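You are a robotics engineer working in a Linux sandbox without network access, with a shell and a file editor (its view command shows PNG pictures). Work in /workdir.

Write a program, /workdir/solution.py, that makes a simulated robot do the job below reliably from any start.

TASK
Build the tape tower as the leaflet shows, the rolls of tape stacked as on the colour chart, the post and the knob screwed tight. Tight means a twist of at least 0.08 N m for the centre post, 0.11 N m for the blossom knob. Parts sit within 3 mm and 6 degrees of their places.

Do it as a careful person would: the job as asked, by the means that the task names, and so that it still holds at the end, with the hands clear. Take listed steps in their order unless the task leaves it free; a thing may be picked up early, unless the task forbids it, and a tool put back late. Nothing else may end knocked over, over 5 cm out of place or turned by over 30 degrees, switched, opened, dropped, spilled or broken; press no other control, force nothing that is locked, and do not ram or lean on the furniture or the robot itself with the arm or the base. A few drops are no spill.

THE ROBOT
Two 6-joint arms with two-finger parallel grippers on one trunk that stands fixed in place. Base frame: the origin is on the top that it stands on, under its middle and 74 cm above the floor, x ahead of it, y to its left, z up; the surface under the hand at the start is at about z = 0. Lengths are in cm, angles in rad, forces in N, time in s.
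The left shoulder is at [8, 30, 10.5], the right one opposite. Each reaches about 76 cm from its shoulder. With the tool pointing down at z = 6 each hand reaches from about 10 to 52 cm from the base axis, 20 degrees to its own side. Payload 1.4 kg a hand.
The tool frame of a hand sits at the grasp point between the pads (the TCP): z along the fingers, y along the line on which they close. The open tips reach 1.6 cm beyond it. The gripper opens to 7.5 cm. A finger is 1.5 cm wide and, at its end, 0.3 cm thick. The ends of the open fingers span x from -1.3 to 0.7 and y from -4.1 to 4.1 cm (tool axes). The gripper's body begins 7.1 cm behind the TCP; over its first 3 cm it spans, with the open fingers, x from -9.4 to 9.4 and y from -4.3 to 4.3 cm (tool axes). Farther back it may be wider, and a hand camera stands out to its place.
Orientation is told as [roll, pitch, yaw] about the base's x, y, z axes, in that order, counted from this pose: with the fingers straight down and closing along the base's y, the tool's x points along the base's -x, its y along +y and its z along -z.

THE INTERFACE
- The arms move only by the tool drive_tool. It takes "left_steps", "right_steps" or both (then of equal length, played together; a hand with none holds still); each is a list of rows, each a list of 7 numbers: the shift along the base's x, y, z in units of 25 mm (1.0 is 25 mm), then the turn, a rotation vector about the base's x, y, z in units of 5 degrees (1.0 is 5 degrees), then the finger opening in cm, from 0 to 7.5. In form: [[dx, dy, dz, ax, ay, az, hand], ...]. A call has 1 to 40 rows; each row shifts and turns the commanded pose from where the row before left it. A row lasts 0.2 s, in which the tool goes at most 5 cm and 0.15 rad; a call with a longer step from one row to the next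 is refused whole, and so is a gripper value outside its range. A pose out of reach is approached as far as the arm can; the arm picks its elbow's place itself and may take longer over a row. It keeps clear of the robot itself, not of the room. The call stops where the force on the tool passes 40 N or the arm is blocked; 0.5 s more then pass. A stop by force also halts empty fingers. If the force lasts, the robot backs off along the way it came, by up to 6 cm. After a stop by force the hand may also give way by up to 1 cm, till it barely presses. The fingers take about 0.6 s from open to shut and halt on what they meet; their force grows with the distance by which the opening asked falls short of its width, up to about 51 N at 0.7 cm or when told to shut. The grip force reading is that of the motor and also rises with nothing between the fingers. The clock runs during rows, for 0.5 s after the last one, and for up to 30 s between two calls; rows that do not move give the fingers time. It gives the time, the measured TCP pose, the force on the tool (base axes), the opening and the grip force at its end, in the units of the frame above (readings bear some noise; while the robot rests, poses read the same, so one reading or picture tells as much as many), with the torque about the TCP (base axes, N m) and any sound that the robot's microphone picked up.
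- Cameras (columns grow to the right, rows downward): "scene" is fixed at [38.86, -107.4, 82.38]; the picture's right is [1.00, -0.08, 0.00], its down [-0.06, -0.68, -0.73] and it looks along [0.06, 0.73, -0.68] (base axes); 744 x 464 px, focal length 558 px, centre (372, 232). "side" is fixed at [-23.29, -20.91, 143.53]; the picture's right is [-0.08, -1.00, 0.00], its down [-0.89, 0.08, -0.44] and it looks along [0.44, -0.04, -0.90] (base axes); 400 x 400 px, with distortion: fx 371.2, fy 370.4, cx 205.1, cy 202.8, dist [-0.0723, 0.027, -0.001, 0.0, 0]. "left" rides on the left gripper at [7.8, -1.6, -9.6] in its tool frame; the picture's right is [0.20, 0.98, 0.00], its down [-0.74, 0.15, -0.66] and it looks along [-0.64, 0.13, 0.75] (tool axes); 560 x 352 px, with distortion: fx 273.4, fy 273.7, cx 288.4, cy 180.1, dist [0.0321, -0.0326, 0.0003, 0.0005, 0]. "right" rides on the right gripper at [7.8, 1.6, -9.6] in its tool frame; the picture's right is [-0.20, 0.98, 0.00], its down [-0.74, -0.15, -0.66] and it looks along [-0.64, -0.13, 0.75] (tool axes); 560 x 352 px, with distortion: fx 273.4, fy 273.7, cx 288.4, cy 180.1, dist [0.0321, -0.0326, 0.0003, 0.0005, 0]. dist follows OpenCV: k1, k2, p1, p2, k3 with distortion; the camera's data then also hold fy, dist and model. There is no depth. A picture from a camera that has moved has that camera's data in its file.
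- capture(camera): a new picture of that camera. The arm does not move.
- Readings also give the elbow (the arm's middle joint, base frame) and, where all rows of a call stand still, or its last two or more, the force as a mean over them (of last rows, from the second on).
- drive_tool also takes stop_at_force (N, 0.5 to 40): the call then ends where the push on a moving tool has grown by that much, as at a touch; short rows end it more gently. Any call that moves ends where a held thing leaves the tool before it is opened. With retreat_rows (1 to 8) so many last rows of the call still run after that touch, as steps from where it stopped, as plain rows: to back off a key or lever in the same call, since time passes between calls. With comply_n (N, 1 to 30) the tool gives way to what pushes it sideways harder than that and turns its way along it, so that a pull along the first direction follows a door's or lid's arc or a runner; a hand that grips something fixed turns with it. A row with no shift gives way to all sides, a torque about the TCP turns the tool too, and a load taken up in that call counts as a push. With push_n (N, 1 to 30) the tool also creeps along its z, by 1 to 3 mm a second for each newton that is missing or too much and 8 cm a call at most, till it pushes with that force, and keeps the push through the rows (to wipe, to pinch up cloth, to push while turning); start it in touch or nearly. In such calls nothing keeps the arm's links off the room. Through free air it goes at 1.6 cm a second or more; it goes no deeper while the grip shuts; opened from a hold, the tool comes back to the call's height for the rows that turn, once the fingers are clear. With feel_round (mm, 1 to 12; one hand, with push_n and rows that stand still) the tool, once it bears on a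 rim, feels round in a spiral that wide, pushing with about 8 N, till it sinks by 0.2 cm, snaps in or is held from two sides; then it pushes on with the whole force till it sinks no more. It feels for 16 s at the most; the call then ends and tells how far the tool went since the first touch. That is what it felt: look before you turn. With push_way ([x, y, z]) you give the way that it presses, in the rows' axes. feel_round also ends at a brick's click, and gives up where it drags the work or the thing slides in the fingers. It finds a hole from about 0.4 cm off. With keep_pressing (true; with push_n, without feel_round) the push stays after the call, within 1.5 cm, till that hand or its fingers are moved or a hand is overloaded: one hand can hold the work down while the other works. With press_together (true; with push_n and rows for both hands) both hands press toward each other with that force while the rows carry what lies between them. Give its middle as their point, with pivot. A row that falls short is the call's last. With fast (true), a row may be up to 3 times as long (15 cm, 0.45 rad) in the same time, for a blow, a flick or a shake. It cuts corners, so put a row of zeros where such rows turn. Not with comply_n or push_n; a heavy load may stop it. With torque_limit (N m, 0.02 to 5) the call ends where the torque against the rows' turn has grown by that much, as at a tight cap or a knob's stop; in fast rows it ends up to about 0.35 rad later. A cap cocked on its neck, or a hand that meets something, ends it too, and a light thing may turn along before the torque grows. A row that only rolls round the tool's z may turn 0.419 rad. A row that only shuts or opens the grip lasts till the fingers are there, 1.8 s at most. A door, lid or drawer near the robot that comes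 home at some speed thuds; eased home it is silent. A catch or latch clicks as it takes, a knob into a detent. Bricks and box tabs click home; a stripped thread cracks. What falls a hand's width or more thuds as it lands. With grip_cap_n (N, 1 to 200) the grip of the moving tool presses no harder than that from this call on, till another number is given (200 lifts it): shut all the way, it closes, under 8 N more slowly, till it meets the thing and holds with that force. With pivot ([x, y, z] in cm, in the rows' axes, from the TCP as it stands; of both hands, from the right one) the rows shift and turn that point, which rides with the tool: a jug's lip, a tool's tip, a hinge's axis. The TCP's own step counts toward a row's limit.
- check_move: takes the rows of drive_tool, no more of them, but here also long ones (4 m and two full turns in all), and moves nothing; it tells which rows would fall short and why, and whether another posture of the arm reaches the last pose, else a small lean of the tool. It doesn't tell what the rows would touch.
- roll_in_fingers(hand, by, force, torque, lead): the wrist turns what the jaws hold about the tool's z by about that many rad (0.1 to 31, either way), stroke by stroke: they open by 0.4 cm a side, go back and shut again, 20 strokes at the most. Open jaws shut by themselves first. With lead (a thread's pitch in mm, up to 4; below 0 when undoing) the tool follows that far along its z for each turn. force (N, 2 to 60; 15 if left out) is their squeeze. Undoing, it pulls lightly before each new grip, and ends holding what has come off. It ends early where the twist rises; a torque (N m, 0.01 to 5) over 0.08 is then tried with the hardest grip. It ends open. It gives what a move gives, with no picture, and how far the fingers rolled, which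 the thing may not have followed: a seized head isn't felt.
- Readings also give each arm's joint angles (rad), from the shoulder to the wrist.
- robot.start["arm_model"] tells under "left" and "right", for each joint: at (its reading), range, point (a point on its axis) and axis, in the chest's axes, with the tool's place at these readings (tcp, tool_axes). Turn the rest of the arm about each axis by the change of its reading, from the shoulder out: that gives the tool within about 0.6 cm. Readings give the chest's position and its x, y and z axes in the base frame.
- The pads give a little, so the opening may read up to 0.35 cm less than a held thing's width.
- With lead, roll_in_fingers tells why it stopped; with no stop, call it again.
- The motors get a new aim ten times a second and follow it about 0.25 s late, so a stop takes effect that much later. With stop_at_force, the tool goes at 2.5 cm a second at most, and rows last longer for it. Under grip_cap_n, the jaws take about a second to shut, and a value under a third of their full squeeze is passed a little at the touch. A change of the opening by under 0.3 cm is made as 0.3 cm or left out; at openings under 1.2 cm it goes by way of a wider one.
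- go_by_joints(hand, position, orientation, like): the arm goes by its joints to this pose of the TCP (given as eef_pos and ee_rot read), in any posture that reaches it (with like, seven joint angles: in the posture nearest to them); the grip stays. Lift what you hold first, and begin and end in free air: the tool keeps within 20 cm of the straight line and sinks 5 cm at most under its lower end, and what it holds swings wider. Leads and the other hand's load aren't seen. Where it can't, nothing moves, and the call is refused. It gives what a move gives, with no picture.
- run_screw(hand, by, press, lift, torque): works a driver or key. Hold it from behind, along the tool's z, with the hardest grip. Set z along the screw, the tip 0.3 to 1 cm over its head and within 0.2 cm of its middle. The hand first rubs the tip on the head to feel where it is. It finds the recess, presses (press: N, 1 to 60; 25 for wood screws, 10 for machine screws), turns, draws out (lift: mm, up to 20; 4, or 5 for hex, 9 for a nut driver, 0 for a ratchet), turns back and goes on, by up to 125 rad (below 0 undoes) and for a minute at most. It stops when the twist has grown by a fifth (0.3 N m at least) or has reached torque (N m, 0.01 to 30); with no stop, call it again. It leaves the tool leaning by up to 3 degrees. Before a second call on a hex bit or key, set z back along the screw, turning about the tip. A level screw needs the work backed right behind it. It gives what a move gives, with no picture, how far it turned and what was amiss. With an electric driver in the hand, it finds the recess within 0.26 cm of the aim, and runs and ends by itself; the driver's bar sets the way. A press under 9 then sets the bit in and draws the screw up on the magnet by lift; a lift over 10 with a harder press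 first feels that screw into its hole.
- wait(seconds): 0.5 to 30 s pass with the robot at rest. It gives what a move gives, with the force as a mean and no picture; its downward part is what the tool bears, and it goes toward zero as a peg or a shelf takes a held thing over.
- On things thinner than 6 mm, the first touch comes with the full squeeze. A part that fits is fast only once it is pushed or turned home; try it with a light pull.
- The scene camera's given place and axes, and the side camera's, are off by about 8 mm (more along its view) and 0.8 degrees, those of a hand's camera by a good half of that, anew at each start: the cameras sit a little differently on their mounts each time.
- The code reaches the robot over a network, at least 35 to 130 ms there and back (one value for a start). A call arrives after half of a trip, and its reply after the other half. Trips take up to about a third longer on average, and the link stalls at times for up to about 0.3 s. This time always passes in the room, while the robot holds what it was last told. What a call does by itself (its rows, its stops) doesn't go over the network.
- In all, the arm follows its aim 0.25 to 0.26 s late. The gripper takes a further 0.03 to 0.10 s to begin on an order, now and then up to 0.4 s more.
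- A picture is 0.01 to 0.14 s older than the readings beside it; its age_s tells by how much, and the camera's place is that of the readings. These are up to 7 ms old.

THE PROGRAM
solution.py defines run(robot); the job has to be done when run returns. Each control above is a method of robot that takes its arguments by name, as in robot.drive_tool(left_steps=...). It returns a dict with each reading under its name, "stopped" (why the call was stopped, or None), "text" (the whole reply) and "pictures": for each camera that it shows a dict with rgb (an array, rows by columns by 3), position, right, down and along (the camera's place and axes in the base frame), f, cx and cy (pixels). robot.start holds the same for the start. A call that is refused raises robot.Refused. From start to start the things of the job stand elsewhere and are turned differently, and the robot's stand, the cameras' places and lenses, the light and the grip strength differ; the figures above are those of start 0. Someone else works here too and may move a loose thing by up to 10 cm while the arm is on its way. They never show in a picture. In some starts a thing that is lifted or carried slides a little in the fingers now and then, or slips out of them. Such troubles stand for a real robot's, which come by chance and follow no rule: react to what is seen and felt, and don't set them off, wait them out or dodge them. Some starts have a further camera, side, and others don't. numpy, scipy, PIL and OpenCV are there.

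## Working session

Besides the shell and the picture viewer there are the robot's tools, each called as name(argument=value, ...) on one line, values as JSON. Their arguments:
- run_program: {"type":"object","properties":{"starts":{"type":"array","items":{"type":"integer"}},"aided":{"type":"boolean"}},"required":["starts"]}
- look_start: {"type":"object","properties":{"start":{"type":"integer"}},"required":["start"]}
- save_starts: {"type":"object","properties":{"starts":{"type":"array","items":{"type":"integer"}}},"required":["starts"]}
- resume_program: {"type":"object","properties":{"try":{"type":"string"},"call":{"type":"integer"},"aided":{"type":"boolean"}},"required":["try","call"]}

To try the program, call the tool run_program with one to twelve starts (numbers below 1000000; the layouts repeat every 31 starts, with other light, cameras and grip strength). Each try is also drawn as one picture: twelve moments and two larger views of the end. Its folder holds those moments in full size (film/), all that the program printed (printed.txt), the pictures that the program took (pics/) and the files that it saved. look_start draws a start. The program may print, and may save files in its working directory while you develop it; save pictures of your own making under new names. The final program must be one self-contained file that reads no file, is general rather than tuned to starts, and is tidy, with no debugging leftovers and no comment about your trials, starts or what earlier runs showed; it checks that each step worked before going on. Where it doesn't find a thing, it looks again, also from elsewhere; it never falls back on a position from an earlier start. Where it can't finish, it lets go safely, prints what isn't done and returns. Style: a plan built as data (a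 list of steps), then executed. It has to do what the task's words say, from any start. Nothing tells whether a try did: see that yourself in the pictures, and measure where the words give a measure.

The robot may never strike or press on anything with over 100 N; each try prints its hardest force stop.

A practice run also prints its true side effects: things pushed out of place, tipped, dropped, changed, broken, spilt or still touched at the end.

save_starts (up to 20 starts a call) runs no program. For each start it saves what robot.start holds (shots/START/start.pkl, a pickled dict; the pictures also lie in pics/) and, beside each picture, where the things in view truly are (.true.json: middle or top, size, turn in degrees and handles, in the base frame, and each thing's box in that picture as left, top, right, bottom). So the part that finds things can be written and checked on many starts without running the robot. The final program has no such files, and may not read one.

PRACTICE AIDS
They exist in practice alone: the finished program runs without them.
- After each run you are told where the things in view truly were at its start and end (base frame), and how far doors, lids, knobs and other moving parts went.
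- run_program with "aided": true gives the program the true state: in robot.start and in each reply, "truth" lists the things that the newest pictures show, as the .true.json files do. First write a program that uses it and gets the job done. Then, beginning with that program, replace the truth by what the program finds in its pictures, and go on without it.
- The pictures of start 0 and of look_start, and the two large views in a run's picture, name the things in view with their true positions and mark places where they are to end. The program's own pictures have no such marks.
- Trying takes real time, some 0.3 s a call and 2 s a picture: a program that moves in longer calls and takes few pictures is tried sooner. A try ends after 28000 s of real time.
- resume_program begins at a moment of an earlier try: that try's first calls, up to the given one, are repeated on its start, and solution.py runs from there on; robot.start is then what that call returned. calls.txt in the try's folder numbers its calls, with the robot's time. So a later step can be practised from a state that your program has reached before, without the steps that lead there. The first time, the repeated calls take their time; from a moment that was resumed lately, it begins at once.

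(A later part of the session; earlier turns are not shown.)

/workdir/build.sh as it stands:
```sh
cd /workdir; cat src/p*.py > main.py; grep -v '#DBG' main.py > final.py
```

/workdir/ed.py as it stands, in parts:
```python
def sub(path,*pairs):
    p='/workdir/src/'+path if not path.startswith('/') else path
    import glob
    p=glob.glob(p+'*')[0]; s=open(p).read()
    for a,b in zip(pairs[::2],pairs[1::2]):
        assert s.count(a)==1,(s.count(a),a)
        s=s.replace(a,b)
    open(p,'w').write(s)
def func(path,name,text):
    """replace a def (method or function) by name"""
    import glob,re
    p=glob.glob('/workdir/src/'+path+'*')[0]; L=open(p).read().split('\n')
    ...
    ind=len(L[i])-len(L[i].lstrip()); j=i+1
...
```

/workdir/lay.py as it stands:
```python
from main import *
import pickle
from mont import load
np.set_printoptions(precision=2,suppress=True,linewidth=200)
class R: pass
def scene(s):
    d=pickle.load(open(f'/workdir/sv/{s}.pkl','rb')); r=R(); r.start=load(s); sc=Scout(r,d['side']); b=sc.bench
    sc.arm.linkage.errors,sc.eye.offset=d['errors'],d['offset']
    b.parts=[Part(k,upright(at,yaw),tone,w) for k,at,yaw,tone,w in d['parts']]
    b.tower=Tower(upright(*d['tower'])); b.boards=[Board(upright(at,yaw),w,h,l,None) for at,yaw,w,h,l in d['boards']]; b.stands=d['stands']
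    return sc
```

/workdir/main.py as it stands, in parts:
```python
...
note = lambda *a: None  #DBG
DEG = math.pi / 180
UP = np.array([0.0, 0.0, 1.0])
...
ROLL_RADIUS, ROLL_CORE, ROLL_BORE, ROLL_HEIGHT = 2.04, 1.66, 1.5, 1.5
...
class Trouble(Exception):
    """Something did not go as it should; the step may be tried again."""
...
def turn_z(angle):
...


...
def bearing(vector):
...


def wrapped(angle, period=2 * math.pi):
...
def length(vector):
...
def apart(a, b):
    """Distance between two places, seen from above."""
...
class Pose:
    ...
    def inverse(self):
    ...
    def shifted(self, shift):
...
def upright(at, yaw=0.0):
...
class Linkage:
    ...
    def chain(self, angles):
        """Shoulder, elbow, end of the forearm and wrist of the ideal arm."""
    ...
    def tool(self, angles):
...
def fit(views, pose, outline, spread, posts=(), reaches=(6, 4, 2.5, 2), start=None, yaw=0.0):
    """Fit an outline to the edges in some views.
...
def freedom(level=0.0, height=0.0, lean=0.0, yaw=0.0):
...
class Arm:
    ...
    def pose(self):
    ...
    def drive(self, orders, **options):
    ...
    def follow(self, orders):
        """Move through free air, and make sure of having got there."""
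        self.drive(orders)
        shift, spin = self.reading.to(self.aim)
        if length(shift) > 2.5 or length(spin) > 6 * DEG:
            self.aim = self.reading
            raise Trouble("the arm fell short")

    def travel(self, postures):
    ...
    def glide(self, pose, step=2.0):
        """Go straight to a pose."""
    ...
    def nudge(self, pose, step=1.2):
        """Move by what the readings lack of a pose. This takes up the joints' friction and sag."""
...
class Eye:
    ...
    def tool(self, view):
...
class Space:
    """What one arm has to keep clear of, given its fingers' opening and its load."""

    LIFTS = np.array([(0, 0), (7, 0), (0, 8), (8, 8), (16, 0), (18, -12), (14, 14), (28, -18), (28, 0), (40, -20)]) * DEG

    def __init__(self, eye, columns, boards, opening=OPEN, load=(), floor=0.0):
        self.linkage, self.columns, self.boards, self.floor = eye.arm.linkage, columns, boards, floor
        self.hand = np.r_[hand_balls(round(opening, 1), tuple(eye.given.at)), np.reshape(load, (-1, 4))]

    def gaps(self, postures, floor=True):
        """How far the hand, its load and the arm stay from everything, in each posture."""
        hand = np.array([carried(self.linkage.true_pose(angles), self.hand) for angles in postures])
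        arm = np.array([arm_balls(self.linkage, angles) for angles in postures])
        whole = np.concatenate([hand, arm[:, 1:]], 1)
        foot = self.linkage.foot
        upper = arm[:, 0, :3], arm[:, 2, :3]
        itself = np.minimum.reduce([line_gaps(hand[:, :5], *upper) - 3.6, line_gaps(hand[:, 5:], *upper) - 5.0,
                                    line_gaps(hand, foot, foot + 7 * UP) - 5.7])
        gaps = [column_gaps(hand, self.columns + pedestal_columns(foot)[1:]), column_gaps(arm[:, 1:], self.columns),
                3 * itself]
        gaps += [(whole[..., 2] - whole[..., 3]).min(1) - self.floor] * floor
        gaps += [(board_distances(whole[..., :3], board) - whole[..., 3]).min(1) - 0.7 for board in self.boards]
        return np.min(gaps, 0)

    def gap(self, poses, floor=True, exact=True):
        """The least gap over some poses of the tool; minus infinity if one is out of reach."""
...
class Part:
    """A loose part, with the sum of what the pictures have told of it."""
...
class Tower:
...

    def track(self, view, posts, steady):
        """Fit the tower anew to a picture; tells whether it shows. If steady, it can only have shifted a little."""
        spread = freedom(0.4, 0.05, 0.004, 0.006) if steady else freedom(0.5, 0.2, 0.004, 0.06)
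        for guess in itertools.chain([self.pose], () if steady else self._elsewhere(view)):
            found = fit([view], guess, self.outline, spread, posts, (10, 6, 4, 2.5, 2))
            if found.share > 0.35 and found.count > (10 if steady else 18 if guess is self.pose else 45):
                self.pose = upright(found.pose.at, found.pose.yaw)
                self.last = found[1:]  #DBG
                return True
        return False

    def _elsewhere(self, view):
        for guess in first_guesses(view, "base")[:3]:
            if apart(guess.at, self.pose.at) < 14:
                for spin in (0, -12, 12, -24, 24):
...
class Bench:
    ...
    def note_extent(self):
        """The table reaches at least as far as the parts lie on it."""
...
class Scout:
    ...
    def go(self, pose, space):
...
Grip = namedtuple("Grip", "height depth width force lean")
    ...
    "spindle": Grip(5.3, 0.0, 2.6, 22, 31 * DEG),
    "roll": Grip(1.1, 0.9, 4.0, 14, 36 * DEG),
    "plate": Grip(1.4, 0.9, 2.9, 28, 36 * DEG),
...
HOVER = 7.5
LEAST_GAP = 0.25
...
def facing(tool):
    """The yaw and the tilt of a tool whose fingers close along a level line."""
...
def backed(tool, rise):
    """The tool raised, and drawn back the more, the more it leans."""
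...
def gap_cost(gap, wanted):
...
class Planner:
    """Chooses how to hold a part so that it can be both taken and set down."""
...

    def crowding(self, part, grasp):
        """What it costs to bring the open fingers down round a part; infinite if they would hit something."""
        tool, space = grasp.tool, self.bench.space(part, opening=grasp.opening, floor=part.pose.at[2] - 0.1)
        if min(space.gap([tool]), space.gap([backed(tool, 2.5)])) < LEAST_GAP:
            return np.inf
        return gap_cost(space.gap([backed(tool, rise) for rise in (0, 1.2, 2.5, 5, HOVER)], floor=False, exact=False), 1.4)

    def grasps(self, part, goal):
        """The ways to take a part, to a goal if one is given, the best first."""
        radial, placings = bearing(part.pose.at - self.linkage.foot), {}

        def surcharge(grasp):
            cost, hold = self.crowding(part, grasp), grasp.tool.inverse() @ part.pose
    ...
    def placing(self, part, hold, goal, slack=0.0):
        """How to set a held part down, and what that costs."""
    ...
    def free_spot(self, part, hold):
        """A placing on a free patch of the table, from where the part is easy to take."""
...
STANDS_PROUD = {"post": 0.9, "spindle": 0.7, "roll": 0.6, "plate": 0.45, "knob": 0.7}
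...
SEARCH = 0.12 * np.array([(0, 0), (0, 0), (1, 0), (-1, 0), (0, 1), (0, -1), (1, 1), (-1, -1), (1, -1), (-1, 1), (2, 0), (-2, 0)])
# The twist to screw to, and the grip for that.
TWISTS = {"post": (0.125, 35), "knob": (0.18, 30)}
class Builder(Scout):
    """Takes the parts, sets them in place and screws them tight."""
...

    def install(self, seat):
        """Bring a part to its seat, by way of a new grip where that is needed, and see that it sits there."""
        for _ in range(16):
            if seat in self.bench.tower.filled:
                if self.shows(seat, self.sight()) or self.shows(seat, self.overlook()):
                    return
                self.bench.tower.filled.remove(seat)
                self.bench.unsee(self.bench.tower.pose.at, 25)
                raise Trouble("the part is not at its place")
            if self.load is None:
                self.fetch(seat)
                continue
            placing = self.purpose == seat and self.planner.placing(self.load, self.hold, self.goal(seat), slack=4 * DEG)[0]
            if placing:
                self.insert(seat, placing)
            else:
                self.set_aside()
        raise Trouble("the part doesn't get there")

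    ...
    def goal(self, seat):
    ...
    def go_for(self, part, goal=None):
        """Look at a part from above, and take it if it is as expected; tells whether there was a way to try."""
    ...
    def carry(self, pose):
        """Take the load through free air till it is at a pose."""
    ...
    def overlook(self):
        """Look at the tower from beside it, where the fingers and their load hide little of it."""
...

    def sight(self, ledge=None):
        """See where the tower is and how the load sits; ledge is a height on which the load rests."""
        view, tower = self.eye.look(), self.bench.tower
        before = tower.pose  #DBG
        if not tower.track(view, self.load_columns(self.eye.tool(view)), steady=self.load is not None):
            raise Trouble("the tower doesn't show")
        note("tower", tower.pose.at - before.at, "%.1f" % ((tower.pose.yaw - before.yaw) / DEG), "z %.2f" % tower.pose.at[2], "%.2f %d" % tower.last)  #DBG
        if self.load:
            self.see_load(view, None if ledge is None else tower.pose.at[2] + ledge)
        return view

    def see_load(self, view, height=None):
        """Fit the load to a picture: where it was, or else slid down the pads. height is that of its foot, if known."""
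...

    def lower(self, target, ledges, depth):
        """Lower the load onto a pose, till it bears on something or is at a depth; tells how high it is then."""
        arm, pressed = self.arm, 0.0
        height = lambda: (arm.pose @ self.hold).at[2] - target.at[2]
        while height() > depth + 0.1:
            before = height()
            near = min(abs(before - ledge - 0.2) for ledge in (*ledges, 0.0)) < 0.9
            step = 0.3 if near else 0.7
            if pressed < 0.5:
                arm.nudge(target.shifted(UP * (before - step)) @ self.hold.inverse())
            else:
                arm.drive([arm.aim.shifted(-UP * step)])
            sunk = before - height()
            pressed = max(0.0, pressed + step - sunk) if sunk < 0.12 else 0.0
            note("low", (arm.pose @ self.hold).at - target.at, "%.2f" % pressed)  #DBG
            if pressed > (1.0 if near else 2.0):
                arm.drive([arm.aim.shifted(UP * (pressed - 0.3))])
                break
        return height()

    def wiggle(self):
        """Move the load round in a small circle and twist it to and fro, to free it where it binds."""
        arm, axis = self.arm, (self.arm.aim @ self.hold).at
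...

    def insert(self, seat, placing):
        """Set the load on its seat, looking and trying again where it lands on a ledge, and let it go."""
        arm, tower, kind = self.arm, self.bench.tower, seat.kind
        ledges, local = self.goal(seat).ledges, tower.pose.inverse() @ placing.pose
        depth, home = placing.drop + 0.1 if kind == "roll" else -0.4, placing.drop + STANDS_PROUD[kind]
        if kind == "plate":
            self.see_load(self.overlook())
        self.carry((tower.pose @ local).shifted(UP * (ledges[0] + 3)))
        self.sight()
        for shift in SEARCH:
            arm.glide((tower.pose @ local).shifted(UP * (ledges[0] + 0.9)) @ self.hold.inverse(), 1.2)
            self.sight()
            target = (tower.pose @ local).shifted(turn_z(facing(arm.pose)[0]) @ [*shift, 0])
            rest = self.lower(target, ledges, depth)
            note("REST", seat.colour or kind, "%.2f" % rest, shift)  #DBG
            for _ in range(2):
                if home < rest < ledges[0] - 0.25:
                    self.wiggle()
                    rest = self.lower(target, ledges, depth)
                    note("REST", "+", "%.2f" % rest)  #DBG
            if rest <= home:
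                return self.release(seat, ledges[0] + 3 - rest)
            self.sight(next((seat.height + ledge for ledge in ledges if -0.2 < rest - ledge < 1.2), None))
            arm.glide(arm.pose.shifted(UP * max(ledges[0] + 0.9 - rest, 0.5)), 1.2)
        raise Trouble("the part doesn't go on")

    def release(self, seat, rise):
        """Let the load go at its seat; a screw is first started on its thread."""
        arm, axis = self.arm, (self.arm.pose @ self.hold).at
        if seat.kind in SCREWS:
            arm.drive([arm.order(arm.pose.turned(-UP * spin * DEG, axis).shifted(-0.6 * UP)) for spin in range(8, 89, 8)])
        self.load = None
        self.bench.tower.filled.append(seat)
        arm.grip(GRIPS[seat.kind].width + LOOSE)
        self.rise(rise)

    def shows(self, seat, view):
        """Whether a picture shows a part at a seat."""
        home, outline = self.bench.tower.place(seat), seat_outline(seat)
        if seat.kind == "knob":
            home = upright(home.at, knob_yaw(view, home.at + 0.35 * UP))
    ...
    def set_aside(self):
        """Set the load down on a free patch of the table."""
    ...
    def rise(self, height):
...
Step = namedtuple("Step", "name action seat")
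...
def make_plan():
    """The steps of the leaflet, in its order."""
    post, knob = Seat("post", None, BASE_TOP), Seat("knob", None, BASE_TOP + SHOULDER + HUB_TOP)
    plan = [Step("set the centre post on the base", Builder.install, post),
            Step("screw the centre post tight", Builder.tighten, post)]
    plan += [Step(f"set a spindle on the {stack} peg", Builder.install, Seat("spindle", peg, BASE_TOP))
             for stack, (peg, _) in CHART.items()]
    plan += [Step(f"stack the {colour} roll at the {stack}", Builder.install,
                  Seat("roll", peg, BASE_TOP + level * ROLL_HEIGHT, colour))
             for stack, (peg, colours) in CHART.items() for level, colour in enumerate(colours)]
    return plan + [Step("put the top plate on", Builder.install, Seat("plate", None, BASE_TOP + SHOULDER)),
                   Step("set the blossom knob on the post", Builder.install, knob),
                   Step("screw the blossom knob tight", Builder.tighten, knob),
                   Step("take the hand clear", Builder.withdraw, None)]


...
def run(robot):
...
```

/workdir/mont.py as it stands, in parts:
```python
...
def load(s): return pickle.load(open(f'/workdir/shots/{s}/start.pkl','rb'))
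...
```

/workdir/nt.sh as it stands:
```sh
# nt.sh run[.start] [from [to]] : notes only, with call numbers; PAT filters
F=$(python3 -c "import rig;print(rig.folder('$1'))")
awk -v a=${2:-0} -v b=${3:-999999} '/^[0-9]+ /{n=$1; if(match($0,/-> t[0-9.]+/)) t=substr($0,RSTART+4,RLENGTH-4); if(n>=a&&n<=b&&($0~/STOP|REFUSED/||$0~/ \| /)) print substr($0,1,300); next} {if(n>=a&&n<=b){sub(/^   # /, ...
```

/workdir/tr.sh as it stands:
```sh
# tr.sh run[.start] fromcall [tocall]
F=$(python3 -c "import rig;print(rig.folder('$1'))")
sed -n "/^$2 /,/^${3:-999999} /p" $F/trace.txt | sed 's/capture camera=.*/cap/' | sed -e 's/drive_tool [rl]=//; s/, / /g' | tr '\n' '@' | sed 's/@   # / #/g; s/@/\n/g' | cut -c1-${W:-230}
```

```bash
cd /workdir && cat > /tmp/e.py <<'EOF'
from ed import *
sub('p3','''        if length(shift) > 2.5 or length(spin) > 6 * DEG:
            self.aim = self.reading
            raise Trouble("the arm fell short")
''','''        if length(shift) > 1.2 or length(spin) > 4 * DEG:
            self.aim = self.reading
        if length(shift) > 3.0 or length(spin) > 7 * DEG:
            raise Trouble("the arm fell short")
''')
sub('p4','''    """What one arm has to keep clear of, given its fingers' opening and its load."""
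''','''    """What one arm has to keep clear of, given its fingers' opening and its load.

    leeway is how much nearer to the upper arm the camera may come than is sure to be allowed.
    """
''','''load=(), floor=0.0):
        self.linkage, self.columns, self.boards, self.floor = eye.arm.linkage, columns, boards, floor
''','''load=(), floor=0.0, leeway=0.0):
        self.linkage, self.columns, self.boards = eye.arm.linkage, columns, boards
        self.floor, self.leeway = floor, leeway
''','''*upper) - 3.6,''','''*upper) - 5.0 + self.leeway,''')
sub('p7','''"roll": Grip(1.1, 0.9, 4.0, 14, 36 * DEG)''','''"roll": Grip(1.1, 0.9, 4.0, 14, 26 * DEG)''')
func('p7','crowding','''
    def crowding(self, part, grasp):
        """What it costs to bring the open fingers down round a part; infinite if they would hit something."""
        way = [backed(grasp.tool, rise) for rise in (0, 1.2, 2.5, 5, HOVER)]
        for leeway in (0.0, 1.5):
            space = self.bench.space(part, opening=grasp.opening, floor=part.pose.at[2] - 0.1, leeway=leeway)
            if space.gap(way[:3:2]) > LEAST_GAP:
                return gap_cost(space.gap(way, floor=False, exact=False), 1.4) + 1.5 * leeway
            if apart(part.pose.at, self.linkage.foot) > 20:
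                break
        return np.inf
''')
func('p5','track','''
    def track(self, view, posts, steady):
        """Fit the tower anew to a picture; tells whether it shows. If steady, it can only have shifted a little."""
        spread = freedom(0.4, 0.05, 0.004, 0.006 if steady else 0.06)
        for guess in itertools.chain([self.pose], () if steady else self._elsewhere(view)):
            found = fit([view], guess, self.outline, spread, posts, (10, 6, 4, 2.5, 2))
            if found.count > 75 and not steady:
                found = fit([view], found.pose, self.outline, freedom(0.4, 0.2, 0.004, 0.06), posts, (2.5, 2))
            if found.share > 0.35 and found.count > (10 if steady else 18 if guess is self.pose else 45):
                self.pose = upright(found.pose.at, found.pose.yaw)
                self.last = found[1:]  #DBG
                return True
        return False
''')
func('p8','lower','''
    def lower(self, target, ledges, depth):
        """Lower the load onto a pose, till it bears on something or is at a depth; tells how high it is then.

        The arm is soft: what the load bears on shows in how far the tool lags behind its aim.
        """
        arm, lag, height = self.arm, 0.0, (self.arm.pose @ self.hold).at[2] - target.at[2]
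        while height > depth + 0.1:
            near = min(abs(height - ledge - 0.2) for ledge in (*ledges, 0.0)) < 0.9
            step, before = 0.3 if near else 0.7, height - arm.aim.at[2]
            if lag < 0.75:
                arm.nudge(target.shifted(UP * (height - step)) @ self.hold.inverse())
            else:
                arm.drive([arm.aim.shifted(-0.3 * UP)])
            height = (arm.pose @ self.hold).at[2] - target.at[2]
            lag += height - arm.aim.at[2] - before
            note("low", (arm.pose @ self.hold).at - target.at, "%.2f" % lag)  #DBG
            if lag > (1.15 if near else 1.6):
                arm.drive([arm.aim.shifted(UP * (lag - 0.8))])
                break
        return height
''')
func('p8','insert','''
    def insert(self, seat, placing):
        """Set the load on its seat, looking and trying again where it lands on a ledge, and let it go."""
        arm, tower, kind = self.arm, self.bench.tower, seat.kind
        ledges, local = self.goal(seat).ledges, tower.pose.inverse() @ placing.pose
        depth, home = placing.drop + 0.1 if kind == "roll" else -0.4, placing.drop + STANDS_PROUD[kind]

        def line_up(shift):
            arm.glide((tower.pose @ local).shifted(UP * (ledges[0] + 0.9)) @ self.hold.inverse(), 1.2)
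            self.sight()
            return (tower.pose @ local).shifted(turn_z(facing(arm.pose)[0]) @ [*shift, 0])

        if kind == "plate":
            self.see_load(self.overlook())
        self.carry((tower.pose @ local).shifted(UP * (ledges[0] + 3)))
        self.sight()
        if kind == "knob":
            self.feel_height(line_up(BESIDE_HOLE), ledges[0])
        for shift in SEARCH:
            target = line_up(shift)
            rest = self.lower(target, ledges, depth)
            note("REST", seat.colour or kind, "%.2f" % rest, shift)  #DBG
            for _ in range(2):
                if home < rest < ledges[0] - 0.25:
                    self.wiggle()
                    rest = self.lower(target, ledges, depth)
                    note("REST", "+", "%.2f" % rest)  #DBG
            if rest <= home or kind == "roll" and rest < ledges[-1] - ROLL_HEIGHT - 0.5:
                return self.release(seat, ledges[0] + 3 - rest)
            self.sight(next((target.at[2] + ledge for ledge in ledges if -0.25 < rest - ledge < 1.6), None))
            self.rise(max(ledges[0] + 0.9 - rest, 0.5))
        raise Trouble("the part doesn't go on")

    def feel_height(self, target, ledge):
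        """Touch the load down on a ledge, which tells how far it stands out of the fingers."""
        rest = self.lower(target, [ledge], ledge - 0.7)
        note("FELT", "%.2f" % rest)  #DBG
        self.sight(target.at[2] + ledge)
        self.rise(0.9)
''')
sub('p8','''    def sight(self, ledge=None):
        """See where the tower is and how the load sits; ledge is a height on which the load rests."""''','''    def sight(self, height=None):
        """See where the tower is and how the load sits; height is that of the load's foot, if known."""''',
'''None if ledge is None else tower.pose.at[2] + ledge)''','''height)''',
'''# The twist to screw to''','''BESIDE_HOLE = (0.0, 0.65)
# The twist to screw to''','''    def install(self, seat):''','''    def make_room(self, _seat=None):
        """Move away the parts that the tower, once it is higher, would shut in at the arm's foot."""
        self.purpose = None
        for _ in range(8):
            shut_in = [part for part in self.bench.parts if part.kind != "post" and apart(part.pose.at, self.foot) < 11.5
                       and apart(part.pose.at, self.bench.tower.pose.at) < 22]
            if self.load:
                self.set_aside()
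            elif not any(self.go_for(part) for part in shut_in):
                return

    def install(self, seat):''')
sub('p9','''    plan = [Step("set the centre post''','''    plan = [Step("make room round the base", Builder.make_room, None),
            Step("set the centre post''')
EOF
PYTHONPATH=/workdir python3 /tmp/e.py && sh build.sh && export OMP_NUM_THREADS=1 OPENBLAS_NUM_THREADS=1 && python3 t30.py $(seq 0 30) | sed 's/ o[0-9.]*//g'; cat > t33.py <<'EOF'
from lay import *
for s in range(31):
    sc=scene(s); b=sc.bench; P=Planner(b)
    if s==5: b.parts.append(Part('spindle',upright([13.7,34.6,0])))
    b.note_extent()
    for p in b.parts:
        if apart(p.pose.at,sc.foot)<13:
            G=list(itertools.islice(P.grasps(p,None),40)); h=G[0].tool.inverse()@p.pose; f=P.free_spot(p,h)
            print(s,p.kind,'r%.1f d%.1f'%(apart(p.pose.at,sc.foot),apart(p.pose.at,b.tower.pose.at)),len(G),[(round(wrapped(facing(g.tool)[0]-bearing(p.pose.at-sc.foot))/DEG),round(facing(g.tool)[1]/DEG)) for g in G[:4]],f and f.pose.at)
EOF
python3 t33.py
```

```text
0 blue@59:t30 | plate@65:t45 7s
1range@60:t35 | green@59:t30 | plate@64:t45 7s
2 pink@65:t45 | plate@64:t45 7s
3 knob@57:t30 6s
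4 yellow@58:t30 | knob@64:t45 8s
5  8s
6  7s
7 purple@66:t45 5s
8 knob@62:t40 6s
9 spindle@74:NONE | yellow@66:t45 5s
10 pink@62:t40 7s
11 brown@66:t45 6s
12 white@63:t40 | pink@64:t45 7s
13 green@69:haul t55 d10  7s
14 teal@63:t40 | plate@67:haul t55 d8  5s
15  6s
16  5s
17 yellow@9:t-40 10s
18 spindle@65:t45 | yellow@76:haul t65 d5 BORE | grey@61:t35 5s
19  7s
20range@59:t30 | plate@67:haul t55 d8  6s
21  9s
22 brown@60:t35 | plate@63:t40 6s
23 knob@60:t35 6s
24  5s
25 green@65:t45 6s
26  5s
27 red@64:t40 | black@66:t45 | purple@70:haul t65 d11  5s
28 blue@69:haul t55 d10  6s
29 plate@69:haul t60 d10  6s
30range@67:haul t60 d8  7s
3 roll r12.9 d34.1 40 [(-60, 5), (-60, 0), (-60, -5), (-60, -10)] [45. 36.  0.]
3 roll r12.8 d19.7 40 [(45, 5), (45, 10), (30, 0), (45, 0)] [45. 36.  0.]
4 roll r12.5 d27.4 40 [(45, 5), (45, 0), (30, -5), (45, -5)] [21.  0.  0.]
5 roll r11.8 d17.3 40 [(45, 5), (45, 0), (45, -5), (60, -5)] [42. 42.  0.]
5 roll r12.7 d29.2 38 [(30, 0), (30, -5), (30, -10), (30, -15)] [42. 42.  0.]
5 spindle r9.0 d15.9 22 [(45, -20), (45, -25), (45, -15), (45, -30)] [42. 42.  0.]
6 roll r12.4 d26.5 40 [(-60, 0), (-60, -5), (-60, -10), (-60, -15)] [18. -6.  0.]
6 roll r10.0 d16.8 28 [(45, -5), (45, -10), (45, -15), (45, -20)] [18. -6.  0.]
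14 roll r12.9 d26.3 40 [(-45, 5), (-45, 10), (-45, 0), (-30, -5)] [ 42. -42.   0.]
15 roll r11.8 d17.7 40 [(-45, 5), (-45, 0), (-45, -5), (60, -5)] [ 42. -51.   0.]
16 roll r9.8 d15.3 40 [(-45, -5), (-45, -10), (-45, -15), (-45, -20)] [30.  9.  0.]
17 roll r9.1 d14.5 26 [(45, -10), (45, -15), (45, -20), (45, -25)] [27.  0.  0.]
18 roll r12.4 d23.4 40 [(45, 5), (45, 0), (30, -5), (45, -5)] [33.  3.  0.]
19 roll r12.3 d17.4 40 [(-45, 5), (-45, 0), (-45, -5), (-60, 0)] [ 30. -51.   0.]
21 roll r10.1 d13.6 40 [(45, -5), (45, -10), (45, -15), (60, -15)] [15. -6.  0.]
24 roll r12.3 d19.4 40 [(45, 5), (45, 0), (30, -5), (45, -5)] [42.  3.  0.]
26 roll r12.3 d15.6 40 [(45, 5), (45, 0), (45, -5), (60, 0)] [27. 51.  0.]
28 roll r12.9 d29.6 40 [(-45, 5), (-30, 0), (-45, 10), (-45, 0)] [ 30. -30.   0.]
```

```bash
cd /workdir && cat > /tmp/e.py <<'EOF'
from ed import *
func('p7','crowding','''
    def crowding(self, part, grasp):
        """What it costs to bring the open fingers down round a part; infinite if they would hit something."""
        way = [backed(grasp.tool, rise) for rise in (0, 2.5, 1.2, 5, HOVER)]
        for leeway in (0.0, 1.5) if apart(part.pose.at, self.linkage.foot) < 20 else (0.0,):
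            space = self.bench.space(part, opening=grasp.opening, floor=part.pose.at[2], leeway=leeway)
            if space.gap(way[:2]) > LEAST_GAP:
                return gap_cost(space.gap(way, floor=False, exact=False), 1.4) + 1.5 * leeway
        return np.inf
''')
EOF
PYTHONPATH=/workdir python3 /tmp/e.py && sh build.sh && python3 -c "import main"
```

```text
(no output)
```

run_program(starts=[75,89,79,32,33,34,35,37])

```text
start 75: the program ran to its end; ended at 1319 s after 1196 calls; force stops 0; side effects: none; picture: runs/037_start75/film.png
truly, at the start (base frame, cm): wooden spindle middle [54.6, -25.4, 3.8], turned -140.0 degrees; wooden spindle middle [58.5, -13.0, 3.8], turned -71.0 degrees; wooden spindle middle [39.9, -4.8, 3.8], turned 70.0 degrees; red tape roll middle [28.0, -15.5, 0.8], turned -92.0 degrees; orange tape roll middle [52.0, -37.2, 0.8], turned 137.0 degrees; yellow tape roll middle [25.5, -30.1, 0.8], turned -87.0 degrees; white tape roll middle [53.2, -8.3, 0.8], turned 108.0 degrees; blue tape roll middle [33.1, -43.6, 0.8], turned 55.0 degrees; teal tape roll middle [36.6, -9.9, 0.8], turned -119.0 degrees; green tape roll middle [73.3, -47.5, 0.8], turned -39.0 degrees; grey tape roll middle [18.5, -11.0, 0.8], turned 84.0 degrees; black tape roll middle [29.6, 8.4, 0.8], turned -7.0 degrees; brown tape roll middle [47.4, -52.5, 0.8], turned 86.0 degrees; purple tape roll middle [17.3, -21.6, 0.8], turned 38.0 degrees; pink tape roll middle [55.9, -47.7, 0.8], turned 153.0 degrees; pink top plate middle [65.9, -30.4, 1.0], turned 133.0 degrees
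truly, at the end (base frame, cm): wooden spindle middle [38.3, -25.2, 5.8], turned -164.0 degrees; wooden spindle middle [46.4, -23.2, 5.8], turned -79.0 degrees; wooden spindle middle [40.6, -17.3, 5.8], turned 85.0 degrees; red tape roll middle [40.5, -17.2, 2.8], turned -61.0 degrees; orange tape roll middle [40.6, -17.2, 4.3], turned -163.0 degrees; yellow tape roll middle [40.5, -17.4, 5.8], turned -22.0 degrees; white tape roll middle [40.5, -17.3, 7.3], turned 88.0 degrees; blue tape roll middle [46.6, -23.1, 2.8], turned 91.0 degrees; teal tape roll middle [46.5, -23.1, 4.3], turned -173.0 degrees; green tape roll middle [46.4, -23.2, 5.8], turned -17.0 degrees; grey tape roll middle [46.5, -23.1, 7.3], turned 38.0 degrees; black tape roll middle [38.4, -25.2, 2.8], turned -41.0 degrees; brown tape roll middle [38.5, -25.3, 4.3], turned 139.0 degrees; purple tape roll middle [38.4, -25.3, 5.8], turned 54.0 degrees; pink tape roll middle [38.4, -25.2, 7.3], turned -179.0 degrees; pink top plate middle [41.5, -20.7, 9.7], turned -167.0 degrees
Trouble while trying to put the top plate on: the tower doesn't show
The tape tower is built.

start 89: the simulator could not run this start; take another

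start 79: the program ran to its end; ended at 1203 s after 996 calls; force stops 0; side effects: none; picture: runs/037_start79/film.png
truly, at the start (base frame, cm): wooden spindle middle [47.6, 63.0, 3.8], turned 87.0 degrees; wooden spindle middle [3.7, 48.4, 3.8], turned -28.0 degrees; wooden spindle middle [30.4, 54.5, 3.8], turned 84.0 degrees; red tape roll middle [32.7, 45.9, 0.8], turned -120.0 degrees; orange tape roll middle [41.3, 25.3, 0.8], turned -40.0 degrees; yellow tape roll middle [15.2, 25.2, 0.8], turned -7.0 degrees; white tape roll middle [24.5, 10.7, 0.8], turned 37.0 degrees; blue tape roll middle [22.9, 47.8, 0.8], turned -110.0 degrees; teal tape roll middle [43.4, 36.8, 0.8], turned 93.0 degrees; green tape roll middle [19.3, 0.2, 0.8], turned 99.0 degrees; grey tape roll middle [21.9, 68.9, 0.8], turned 24.0 degrees; black tape roll middle [17.0, 57.8, 0.8], turned 118.0 degrees; brown tape roll middle [13.0, 15.7, 0.8], turned -38.0 degrees; purple tape roll middle [38.1, 54.9, 0.8], turned -31.0 degrees; pink tape roll middle [44.9, 10.5, 0.8], turned -112.0 degrees; pink top plate middle [41.6, -1.5, 1.0], turned -79.0 degrees
truly, at the end (base frame, cm): wooden spindle middle [24.0, 30.1, 5.8], turned 76.0 degrees; wooden spindle middle [31.2, 25.8, 5.8], turned -135.0 degrees; wooden spindle middle [31.3, 34.1, 5.8], turned 46.0 degrees; red tape roll middle [31.4, 34.2, 2.8], turned -143.0 degrees; orange tape roll middle [31.3, 34.1, 4.3], turned -37.0 degrees; yellow tape roll middle [31.4, 34.2, 5.8], turned -40.0 degrees; white tape roll middle [31.4, 34.2, 7.3], turned 96.0 degrees; blue tape roll middle [31.2, 25.7, 2.8], turned 177.0 degrees; teal tape roll middle [31.1, 25.8, 4.3], turned 69.0 degrees; green tape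 roll middle [31.1, 25.8, 5.8], turned 157.0 degrees; grey tape roll middle [31.1, 25.7, 7.3], turned -56.0 degrees; black tape roll middle [24.1, 30.0, 2.8], turned 75.0 degrees; brown tape roll middle [24.0, 30.1, 4.3], turned 16.0 degrees; purple tape roll middle [24.0, 30.2, 5.8], turned -55.0 degrees; pink tape roll middle [23.9, 30.2, 7.3], turned -83.0 degrees; pink top plate middle [27.6, 30.1, 9.7], turned -91.0 degrees
The tape tower is built.

start 32: the program ran to its end; ended at 1268 s after 1069 calls; force stops 0; side effects: none; picture: runs/037_start32/film.png
truly, at the start (base frame, cm): wooden spindle middle [23.3, -9.1, 3.8], turned -161.0 degrees; wooden spindle middle [57.2, -22.8, 3.8], turned -164.0 degrees; wooden spindle middle [36.8, -6.8, 3.8], turned 153.0 degrees; red tape roll middle [30.7, -12.6, 0.8], turned 144.0 degrees; orange tape roll middle [62.5, -50.6, 0.8], turned -92.0 degrees; yellow tape roll middle [5.0, -12.8, 0.8], turned 45.0 degrees; white tape roll middle [37.7, -37.6, 0.8], turned 78.0 degrees; blue tape roll middle [48.6, -34.9, 0.8], turned -114.0 degrees; teal tape roll middle [20.6, -18.0, 0.8], turned -176.0 degrees; green tape roll middle [64.5, -38.7, 0.8], turned -161.0 degrees; grey tape roll middle [28.2, -25.9, 0.8], turned -15.0 degrees; black tape roll middle [19.5, 9.1, 0.8], turned 23.0 degrees; brown tape roll middle [51.8, -47.4, 0.8], turned 179.0 degrees; purple tape roll middle [28.2, -4.1, 0.8], turned 135.0 degrees; pink tape roll middle [53.6, -29.5, 0.8], turned 95.0 degrees; pink top plate middle [71.1, -30.1, 1.0], turned 145.0 degrees
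truly, at the end (base frame, cm): wooden spindle middle [40.5, -17.3, 5.8], turned -162.0 degrees; wooden spindle middle [38.3, -25.3, 5.8], turned -149.0 degrees; wooden spindle middle [46.4, -23.2, 5.8], turned 126.0 degrees; red tape roll middle [40.6, -17.2, 2.8], turned 174.0 degrees; orange tape roll middle [40.5, -17.1, 4.3], turned -27.0 degrees; yellow tape roll middle [40.5, -17.1, 5.8], turned 31.0 degrees; white tape roll middle [40.5, -17.2, 7.3], turned 142.0 degrees; blue tape roll middle [46.5, -23.1, 2.8], turned -97.0 degrees; teal tape roll middle [46.5, -23.2, 4.3], turned 169.0 degrees; green tape roll middle [46.4, -23.1, 5.8], turned -143.0 degrees; grey tape roll middle [46.5, -23.1, 7.3], turned -20.0 degrees; black tape roll middle [38.5, -25.2, 2.8], turned -25.0 degrees; brown tape roll middle [38.5, -25.3, 4.3], turned -122.0 degrees; purple tape roll middle [38.4, -25.2, 5.8], turned 107.0 degrees; pink tape roll middle [38.4, -25.2, 7.3], turned 102.0 degrees; pink top plate middle [42.8, -22.2, 9.7], turned 75.0 degrees
The tape tower is built.

start 33: the program ran to its end; ended at 1446 s after 1276 calls; force stops 0; side effects: none; picture: runs/037_start33/film.png
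truly, at the start (base frame, cm): wooden spindle middle [57.1, -29.5, 3.8], turned -4.0 degrees; wooden spindle middle [10.2, 3.5, 3.8], turned -129.0 degrees; wooden spindle middle [35.2, -4.8, 3.8], turned 6.0 degrees; red tape roll middle [45.2, -6.0, 0.8], turned -167.0 degrees; orange tape roll middle [32.5, -33.9, 0.8], turned -125.0 degrees; yellow tape roll middle [25.5, -30.5, 0.8], turned 18.0 degrees; white tape roll middle [53.5, -48.2, 0.8], turned 28.0 degrees; blue tape roll middle [42.2, -45.6, 0.8], turned 18.0 degrees; teal tape roll middle [21.2, 4.1, 0.8], turned -4.0 degrees; green tape roll middle [43.9, -54.5, 0.8], turned -101.0 degrees; grey tape roll middle [33.9, 3.1, 0.8], turned 154.0 degrees; black tape roll middle [9.8, -16.0, 0.8], turned 80.0 degrees; brown tape roll middle [52.8, -38.5, 0.8], turned -155.0 degrees; purple tape roll middle [51.4, -13.8, 0.8], turned 164.0 degrees; pink tape roll middle [68.6, -54.2, 0.8], turned -135.0 degrees; pink top plate middle [71.6, -26.1, 1.0], turned -76.0 degrees
truly, at the end (base frame, cm): wooden spindle middle [46.4, -23.2, 5.8], turned 2.0 degrees; wooden spindle middle [38.3, -25.3, 5.8], turned -160.0 degrees; wooden spindle middle [40.5, -17.3, 5.8], turned 16.0 degrees; red tape roll middle [40.5, -17.4, 2.8], turned -149.0 degrees; orange tape roll middle [40.4, -17.1, 4.3], turned -66.0 degrees; yellow tape roll middle [40.5, -17.2, 5.8], turned 85.0 degrees; white tape roll middle [40.5, -17.2, 7.3], turned 105.0 degrees; blue tape roll middle [46.5, -23.2, 2.8], turned 52.0 degrees; teal tape roll middle [46.5, -23.3, 4.3], turned -66.0 degrees; green tape roll middle [46.5, -23.2, 5.8], turned -56.0 degrees; grey tape roll middle [46.4, -23.3, 7.3], turned 112.0 degrees;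 black tape roll middle [38.3, -25.4, 2.8], turned 54.0 degrees; brown tape roll middle [38.4, -25.3, 4.3], turned -121.0 degrees; purple tape roll middle [38.2, -25.4, 5.8], turned -178.0 degrees; pink tape roll middle [38.3, -25.4, 7.3], turned -99.0 degrees; pink top plate middle [40.8, -22.7, 9.7], turned -45.0 degrees
Trouble while trying to put the top plate on: the part doesn't get there
Trouble while trying to put the top plate on: the part doesn't get there
The tape tower is built.

start 34: the program ran to its end; ended at 1225 s after 1051 calls; force stops 0; side effects: none; picture: runs/037_start34/film.png
truly, at the start (base frame, cm): wooden spindle middle [50.7, 5.0, 3.8], turned 97.0 degrees; wooden spindle middle [38.8, 27.8, 3.8], turned 16.0 degrees; wooden spindle middle [60.8, 20.0, 3.8], turned 127.0 degrees; red tape roll middle [48.4, 17.5, 0.8], turned -127.0 degrees; orange tape roll middle [25.7, 2.3, 0.8], turned -169.0 degrees; yellow tape roll middle [50.3, 53.4, 0.8], turned -66.0 degrees; white tape roll middle [24.6, 26.7, 0.8], turned 72.0 degrees; blue tape roll middle [0.5, 18.4, 0.8], turned -14.0 degrees; teal tape roll middle [36.3, 47.6, 0.8], turned 53.0 degrees; green tape roll middle [17.1, 24.1, 0.8], turned -78.0 degrees; grey tape roll middle [45.4, 23.9, 0.8], turned -114.0 degrees; black tape roll middle [63.3, 29.7, 0.8], turned -39.0 degrees; brown tape roll middle [6.2, 8.9, 0.8], turned -3.0 degrees; purple tape roll middle [31.7, 39.2, 0.8], turned 149.0 degrees; pink tape roll middle [14.9, 3.8, 0.8], turned -169.0 degrees; pink top plate middle [25.6, -13.8, 1.0], turned 55.0 degrees
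truly, at the end (base frame, cm): wooden spindle middle [33.3, 10.2, 5.8], turned 60.0 degrees; wooden spindle middle [39.3, 16.1, 5.8], turned -2.0 degrees; wooden spindle middle [31.2, 18.3, 5.8], turned 114.0 degrees; red tape roll middle [39.3, 16.1, 2.8], turned -119.0 degrees; orange tape roll middle [39.4, 16.1, 4.3], turned -138.0 degrees; yellow tape roll middle [39.2, 16.0, 5.8], turned -117.0 degrees; white tape roll middle [39.2, 16.0, 7.3], turned 44.0 degrees; blue tape roll middle [33.4, 10.3, 2.8], turned 63.0 degrees; teal tape roll middle [33.4, 10.3, 4.3], turned -43.0 degrees; green tape roll middle [33.4, 10.2, 5.8], turned -146.0 degrees; grey tape roll middle [33.3, 10.4, 7.3], turned -156.0 degrees; black tape roll middle [31.2, 18.2, 2.8], turned -64.0 degrees; brown tape roll middle [31.3, 18.2, 4.3], turned 16.0 degrees; purple tape roll middle [31.3, 18.2, 5.8], turned 105.0 degrees; pink tape roll middle [31.3, 18.2, 7.3], turned -123.0 degrees; pink top plate middle [35.8, 15.2, 9.7], turned 105.0 degrees
Trouble while trying to stack the blue roll at the back right: the arm fell short
Trouble while trying to screw the blossom knob tight: row 1 steps farther than a row can; nothing moved
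Trouble while trying to screw the blossom knob tight: row 1 steps farther than a row can; nothing moved
Trouble while trying to screw the blossom knob tight: row 1 steps farther than a row can; nothing moved
Trouble while trying to screw the blossom knob tight: row 1 steps farther than a row can; nothing moved
Trouble while trying to screw the blossom knob tight: row 1 steps farther than a row can; nothing moved
The tape tower is built.

start 35: the program ran to its end; ended at 1141 s after 1045 calls; force stops 0; side effects: none; picture: runs/037_start35/film.png
truly, at the start (base frame, cm): wooden spindle middle [44.1, 4.6, 3.8], turned -134.0 degrees; wooden spindle middle [55.1, 33.2, 3.8], turned -61.0 degrees; wooden spindle middle [57.0, 45.7, 3.8], turned 137.0 degrees; red tape roll middle [28.4, 40.0, 0.8], turned 116.0 degrees; orange tape roll middle [26.2, 15.2, 0.8], turned -51.0 degrees; yellow tape roll middle [64.2, 34.6, 0.8], turned 171.0 degrees; white tape roll middle [22.6, 27.1, 0.8], turned -98.0 degrees; blue tape roll middle [19.4, -10.8, 0.8], turned -98.0 degrees; teal tape roll middle [37.2, 44.5, 0.8], turned 37.0 degrees; green tape roll middle [3.7, 9.9, 0.8], turned -120.0 degrees; grey tape roll middle [60.8, 27.6, 0.8], turned 83.0 degrees; black tape roll middle [42.7, 53.7, 0.8], turned 98.0 degrees; brown tape roll middle [14.0, 20.6, 0.8], turned -123.0 degrees; purple tape roll middle [59.0, 17.8, 0.8], turned -134.0 degrees; pink tape roll middle [18.4, 10.2, 0.8], turned 148.0 degrees; pink top plate middle [33.8, -1.6, 1.0], turned -142.0 degrees
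truly, at the end (base frame, cm): wooden spindle middle [38.3, 25.0, 5.8], turned -107.0 degrees; wooden spindle middle [46.4, 23.1, 5.8], turned -73.0 degrees; wooden spindle middle [40.7, 17.1, 5.8], turned 131.0 degrees; red tape roll middle [46.5, 23.1, 2.8], turned 85.0 degrees; orange tape roll middle [46.5, 23.1, 4.3], turned -23.0 degrees; yellow tape roll middle [46.4, 23.1, 5.8], turned 174.0 degrees; white tape roll middle [46.5, 23.2, 7.3], turned -126.0 degrees; blue tape roll middle [40.8, 17.1, 2.8], turned -90.0 degrees; teal tape roll middle [40.8, 17.0, 4.3], turned -37.0 degrees; green tape roll middle [40.8, 17.2, 5.8], turned 33.0 degrees; grey tape roll middle [40.8, 17.1, 7.3], turned 97.0 degrees; black tape roll middle [38.3, 25.0, 2.8], turned 56.0 degrees; brown tape roll middle [38.4, 25.1, 4.3], turned -141.0 degrees; purple tape roll middle [38.4, 25.0, 5.8], turned -144.0 degrees; pink tape roll middle [38.4, 25.0, 7.3], turned -163.0 degrees; pink top plate middle [40.9, 22.6, 9.7], turned -133.0 degrees
The tape tower is built.

start 37: the program ran to its end; ended at 1127 s after 991 calls; force stops 0; side effects: none; picture: runs/037_start37/film.png
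truly, at the start (base frame, cm): wooden spindle middle [30.0, 36.0, 3.8], turned -42.0 degrees; wooden spindle middle [31.6, 5.0, 3.8], turned 60.0 degrees; wooden spindle middle [36.1, 57.9, 3.8], turned -164.0 degrees; red tape roll middle [36.7, 50.0, 0.8], turned -108.0 degrees; orange tape roll middle [17.5, 6.7, 0.8], turned 5.0 degrees; yellow tape roll middle [34.0, 42.9, 0.8], turned -55.0 degrees; white tape roll middle [15.9, 15.0, 0.8], turned -9.0 degrees; blue tape roll middle [6.9, 8.9, 0.8], turned 140.0 degrees; teal tape roll middle [41.9, 20.8, 0.8], turned 54.0 degrees; green tape roll middle [30.0, -8.8, 0.8], turned 85.0 degrees; grey tape roll middle [20.8, 39.1, 0.8], turned 44.0 degrees; black tape roll middle [12.2, 21.8, 0.8], turned 117.0 degrees; brown tape roll middle [36.1, -15.5, 0.8], turned -166.0 degrees; purple tape roll middle [13.0, 41.0, 0.8], turned -74.0 degrees; pink tape roll middle [25.6, -18.0, 0.8], turned 106.0 degrees; pink top plate middle [42.3, 2.2, 1.0], turned -10.0 degrees
truly, at the end (base frame, cm): wooden spindle middle [31.5, 24.2, 5.8], turned -57.0 degrees; wooden spindle middle [24.2, 20.4, 5.8], turned 103.0 degrees; wooden spindle middle [31.2, 16.0, 5.8], turned 120.0 degrees; red tape roll middle [31.7, 24.3, 2.8], turned -142.0 degrees; orange tape roll middle [31.7, 24.2, 4.3], turned 70.0 degrees; yellow tape roll middle [31.6, 24.2, 5.8], turned -111.0 degrees; white tape roll middle [31.6, 24.3, 7.3], turned 34.0 degrees; blue tape roll middle [31.3, 16.0, 2.8], turned 107.0 degrees; teal tape roll middle [31.2, 15.8, 4.3], turned 22.0 degrees; green tape roll middle [31.1, 16.0, 5.8], turned 111.0 degrees; grey tape roll middle [31.2, 15.9, 7.3], turned -51.0 degrees; black tape roll middle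 [24.3, 20.5, 2.8], turned 112.0 degrees; brown tape roll middle [24.3, 20.4, 4.3], turned -125.0 degrees; purple tape roll middle [24.2, 20.3, 5.8], turned -92.0 degrees; pink tape roll middle [24.3, 20.3, 7.3], turned 142.0 degrees; pink top plate middle [29.6, 19.2, 9.7], turned 28.0 degrees
Trouble while trying to stack the teal roll at the back right: the tower doesn't show
The tape tower is built.
```

```bash
cd /workdir && a=$(PAT='DONE stack the pink' sh nt.sh 37.33 | cut -d' ' -f1); NOT=' (low|drag) ' sh nt.sh 37.33 $a | head -60 | cut -c1-150
```

```text
733 tower [.07 -.02 .01] .2 z -.18 .62 102
733 CONFIRM pink [-.05 . .09] .1 .64 46
733 DONE stack the pink roll at the front
734 fetch plate [70.57 -25.4 0] r 65 [4.09 45.] 5.5 False
736 hover False [. . .]
737 fetch plate [70.57 -25.4 0] r 65 [4.09 45.] 5.5 False
739 hover False [. . .]
742 fetch plate [70.55 -25.11 0] r 65 [4.34 45.] 5.5 False
744 hover False [. . .]
745 fetch plate [70.55 -25.11 0] r 65 [4.34 45.] 5.5 False
747 hover False [. . .]
750 fetch plate [70.57 -25.14 0] r 65 [4.32 45.] 5.5 False
752 hover False [. . .]
753 fetch plate [70.57 -25.14 0] r 65 [4.32 45.] 5.5 False
755 hover False [. . .]
758 fetch plate [70.54 -25.08 0] r 65 [4.37 45.] 5.5 False
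760 hover False [. . .]
761 fetch plate [70.54 -25.08 0] r 65 [4.37 45.] 5.5 False
763 hover False [. . .]
766 fetch plate [70.72 -25.14 0] r 65 [4.3 45.] 5.5 False
768 hover False [. . .]
769 fetch plate [70.72 -25.14 0] r 65 [4.3 45.] 5.5 False
771 hover False [. . .]
774 fetch plate [70.52 -25.07 0] r 65 [4.38 45.] 5.5 False
776 hover False [. . .]
777 fetch plate [70.52 -25.07 0] r 65 [4.38 45.] 5.5 False
779 hover False [. . .]
782 fetch plate [70.56 -25.1 0] r 65 [4.35 45.] 5.5 False
784 hover False [. . .]
785 fetch plate [70.56 -25.1 0] r 65 [4.35 45.] 5.5 False
787 hover False [. . .]
790 fetch plate [70.53 -25.1 0] r 65 [4.35 45.] 5.5 False
792 hover False [. . .]
793 fetch plate [70.53 -25.1 0] r 65 [4.35 45.] 5.5 False
795 hover False [. . .]
795 TROUBLE put the top plate on the part doesn't get there
799 overlook [39.97 -21.62 -.18] 105.9 .61 104
802 fetch plate [70.51 -25.36 0] r 65 [4.13 45.] 5.5 False
804 hover False [. . .]
805 fetch plate [70.51 -25.36 0] r 65 [4.13 45.] 5.5 False
807 hover False [. . .]
810 fetch plate [70.71 -25.04 0] r 65 [4.4 45.] 5.5 False
812 hover False [. . .]
813 fetch plate [70.71 -25.04 0] r 65 [4.4 45.] 5.5 False
815 hover False [. . .]
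818 fetch plate [70.51 -25.12 0] r 65 [4.33 45.] 5.5 False
820 hover False [. . .]
821 fetch plate [70.51 -25.12 0] r 65 [4.33 45.] 5.5 False
823 hover False [. . .]
826 fetch plate [70.58 -25.12 0] r 65 [4.33 45.] 5.5 False
828 hover False [. . .]
829 fetch plate [70.58 -25.12 0] r 65 [4.33 45.] 5.5 False
831 hover False [. . .]
834 fetch plate [70.63 -25.16 0] r 65 [4.29 45.] 5.5 False
836 hover False [. . .]
837 fetch plate [70.63 -25.16 0] r 65 [4.29 45.] 5.5 False
839 hover False [. . .]
842 fetch plate [70.67 -25.03 0] r 65 [4.4 45.] 5.5 False
844 hover False [. . .]
845 fetch plate [70.67 -25.03 0] r 65 [4.4 45.] 5.5 False
```

```bash
cd /workdir && a=$(PAT='DONE set the blossom' sh nt.sh 37.34 | cut -d' ' -f1); sh nt.sh 37.34 $((a-40)) | cut -c1-140 | head -32; a=$(PAT='TROUBLE stack the blue' sh nt.sh 37.34 | cut -d' ' -f1); sh tr.sh 37.34 $((a-4)) $((a+1)) | cut -c1-330
```

```text
739 fetch knob [48.38 36.08 0] r 43 [8.16 10.] 5.85 True
741 hover True [-.28 .03 .19]
744 near [.05 . -.11] .67 87 [-.04 -.01 .03] .66 43
748 hold [.06 .03 .8]
751 tower [-.04 -.06 .03] .1 z -.03 .82 45
751 inhand [.01 -.01 0] [. 0 -1.] .37 19 [.01 -.01 -.01] [. 0 -1.1] .42 22
753 tower [-.03 .03 .01] .0 z -.02 .84 46
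753 inhand [0 -.02 .] [. 0 -.5] .38 20 [.02 -.01 .] [. 0 -.1] .42 22
761 FELT 1.13
762 tower [. .08 0] .0 z -.02 .73 37
762 inhand [.19 .04 -.14] [0 . 0] .42 22 [.19 .04 -.14] [0 . .1] .38 20
765 tower [0 -.1 .02] .1 z -.00 .82 46
765 inhand [0 . 0] [. . -.2] .33 17 [.03 . -.03] [. 0 -.7] .40 21
775 REST knob .46 [. .]
779 tower [. -.01 .] .1 z .00 .75 39
779 CONFIRM knob [0 . .4] .1 .66 43
779 DONE set the blossom knob on the post
782 tower [.02 .02 -.01] -.1 z -.01 .64 37
786 drive_tool l=n2 d[-.3, -.08, -.03] r[.2, .8, -16.7] w0.0 REFUSED row 1 steps farther than a row can; nothing moved
786 TROUBLE screw the blossom knob tight row 1 steps farther than a row can; nothing moved
790 overlook [34.85 14.49 .05] 14.4 .71 73
792 tower [-.09 -.01 -.02] .6 z .03 .79 48
795 tower [. 0 -.03] .2 z .00 .71 41
811 twists 0 [.02 .1 .05 .07 .06 .05 .02 .04 .05]
815 tower [.04 .03 -.01] -.0 z -.01 .74 43
831 twists 1 [.07 .05 .05 .07 .08 .07 .08 .04 .02]
835 tower [.02 .02 -.01] .2 z -.02 .71 41
839 drive_tool l=n2 d[-.33, -.03, -.13] r[.5, 1.0, -16.7] w0.0 REFUSED row 1 steps farther than a row can; nothing moved
839 TROUBLE screw the blossom knob tight row 1 steps farther than a row can; nothing moved
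843 overlook [34.81 14.46 .07] 14.4 .79 81
845 tower [-.06 .05 -.02] .9 z .05 .81 50
848 tower [.07 -.03 -.02] -.1 z .02 .71 41
422 n2 d[0.05 -0.06 -1.25] r[0.1 0.0 0.0] w6.6 -> t512.9 [1.26 18.0 3.83] F[-0.7 -0.4 0.1] T[-0.01 -0.02 0.01] w6.6/0.1 | left hand out of reach approached as far as the arm can: row 1 (row 1: the arm would meet the robot's body; 
423 n2 d[0.03 -0.06 -1.25] r[0.1 0.1 0.0] w6.6 -> t513.9 [1.19 17.9 2.91] F[-0.1 -0.6 1.5] T[0.01 -0.04 0.03] w6.6/0.1 | left hand out of reach approached as far as the arm can: row 2 (row 2: the arm would meet the robot's body; s
424 n1 d[0.1 0.04 -0.33] r[0.3 -0.1 0.0] w6.6 -> t514.7 [1.19 17.91 2.91] F[-0.5 -0.5 0.6] T[-0.01 0.0 -0.01] w6.6/0.1 | left hand out of reach approached as far as the arm can: row 1 (row 1: the arm would meet the robot's body; s
425 n3 d[0.0 0.0 0.0] r[0.0 0.0 0.0] w0.0 grip_cap_n=14 -> t517.7 [1.2 17.9 2.83] F[0.5 0.7 0.4] T[0.03 0.03 -0.03] w3.91/11.0 #hold [ 0.1  -0.02  1.15]
426 n5 d[-0.28 0.04 7.08] r[-0.3 -0.0 -0.1] w0.0 -> t519.3 [0.88 18.01 9.83] F[0.4 -1.1 -1.6] T[-0.02 0.03 0.01] w3.91/11.0 #TROUBLE stack the blue roll at the back right the arm fell short
427 n3 d[0.01 -0.02 4.0] r[-0.0 0.0 0.0] w0.0 -> t520.5 [0.72 17.93 13.89] F[0.0 1.4 -1.7] T[-0.02 0.03 0.03] w3.91/11.4
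```

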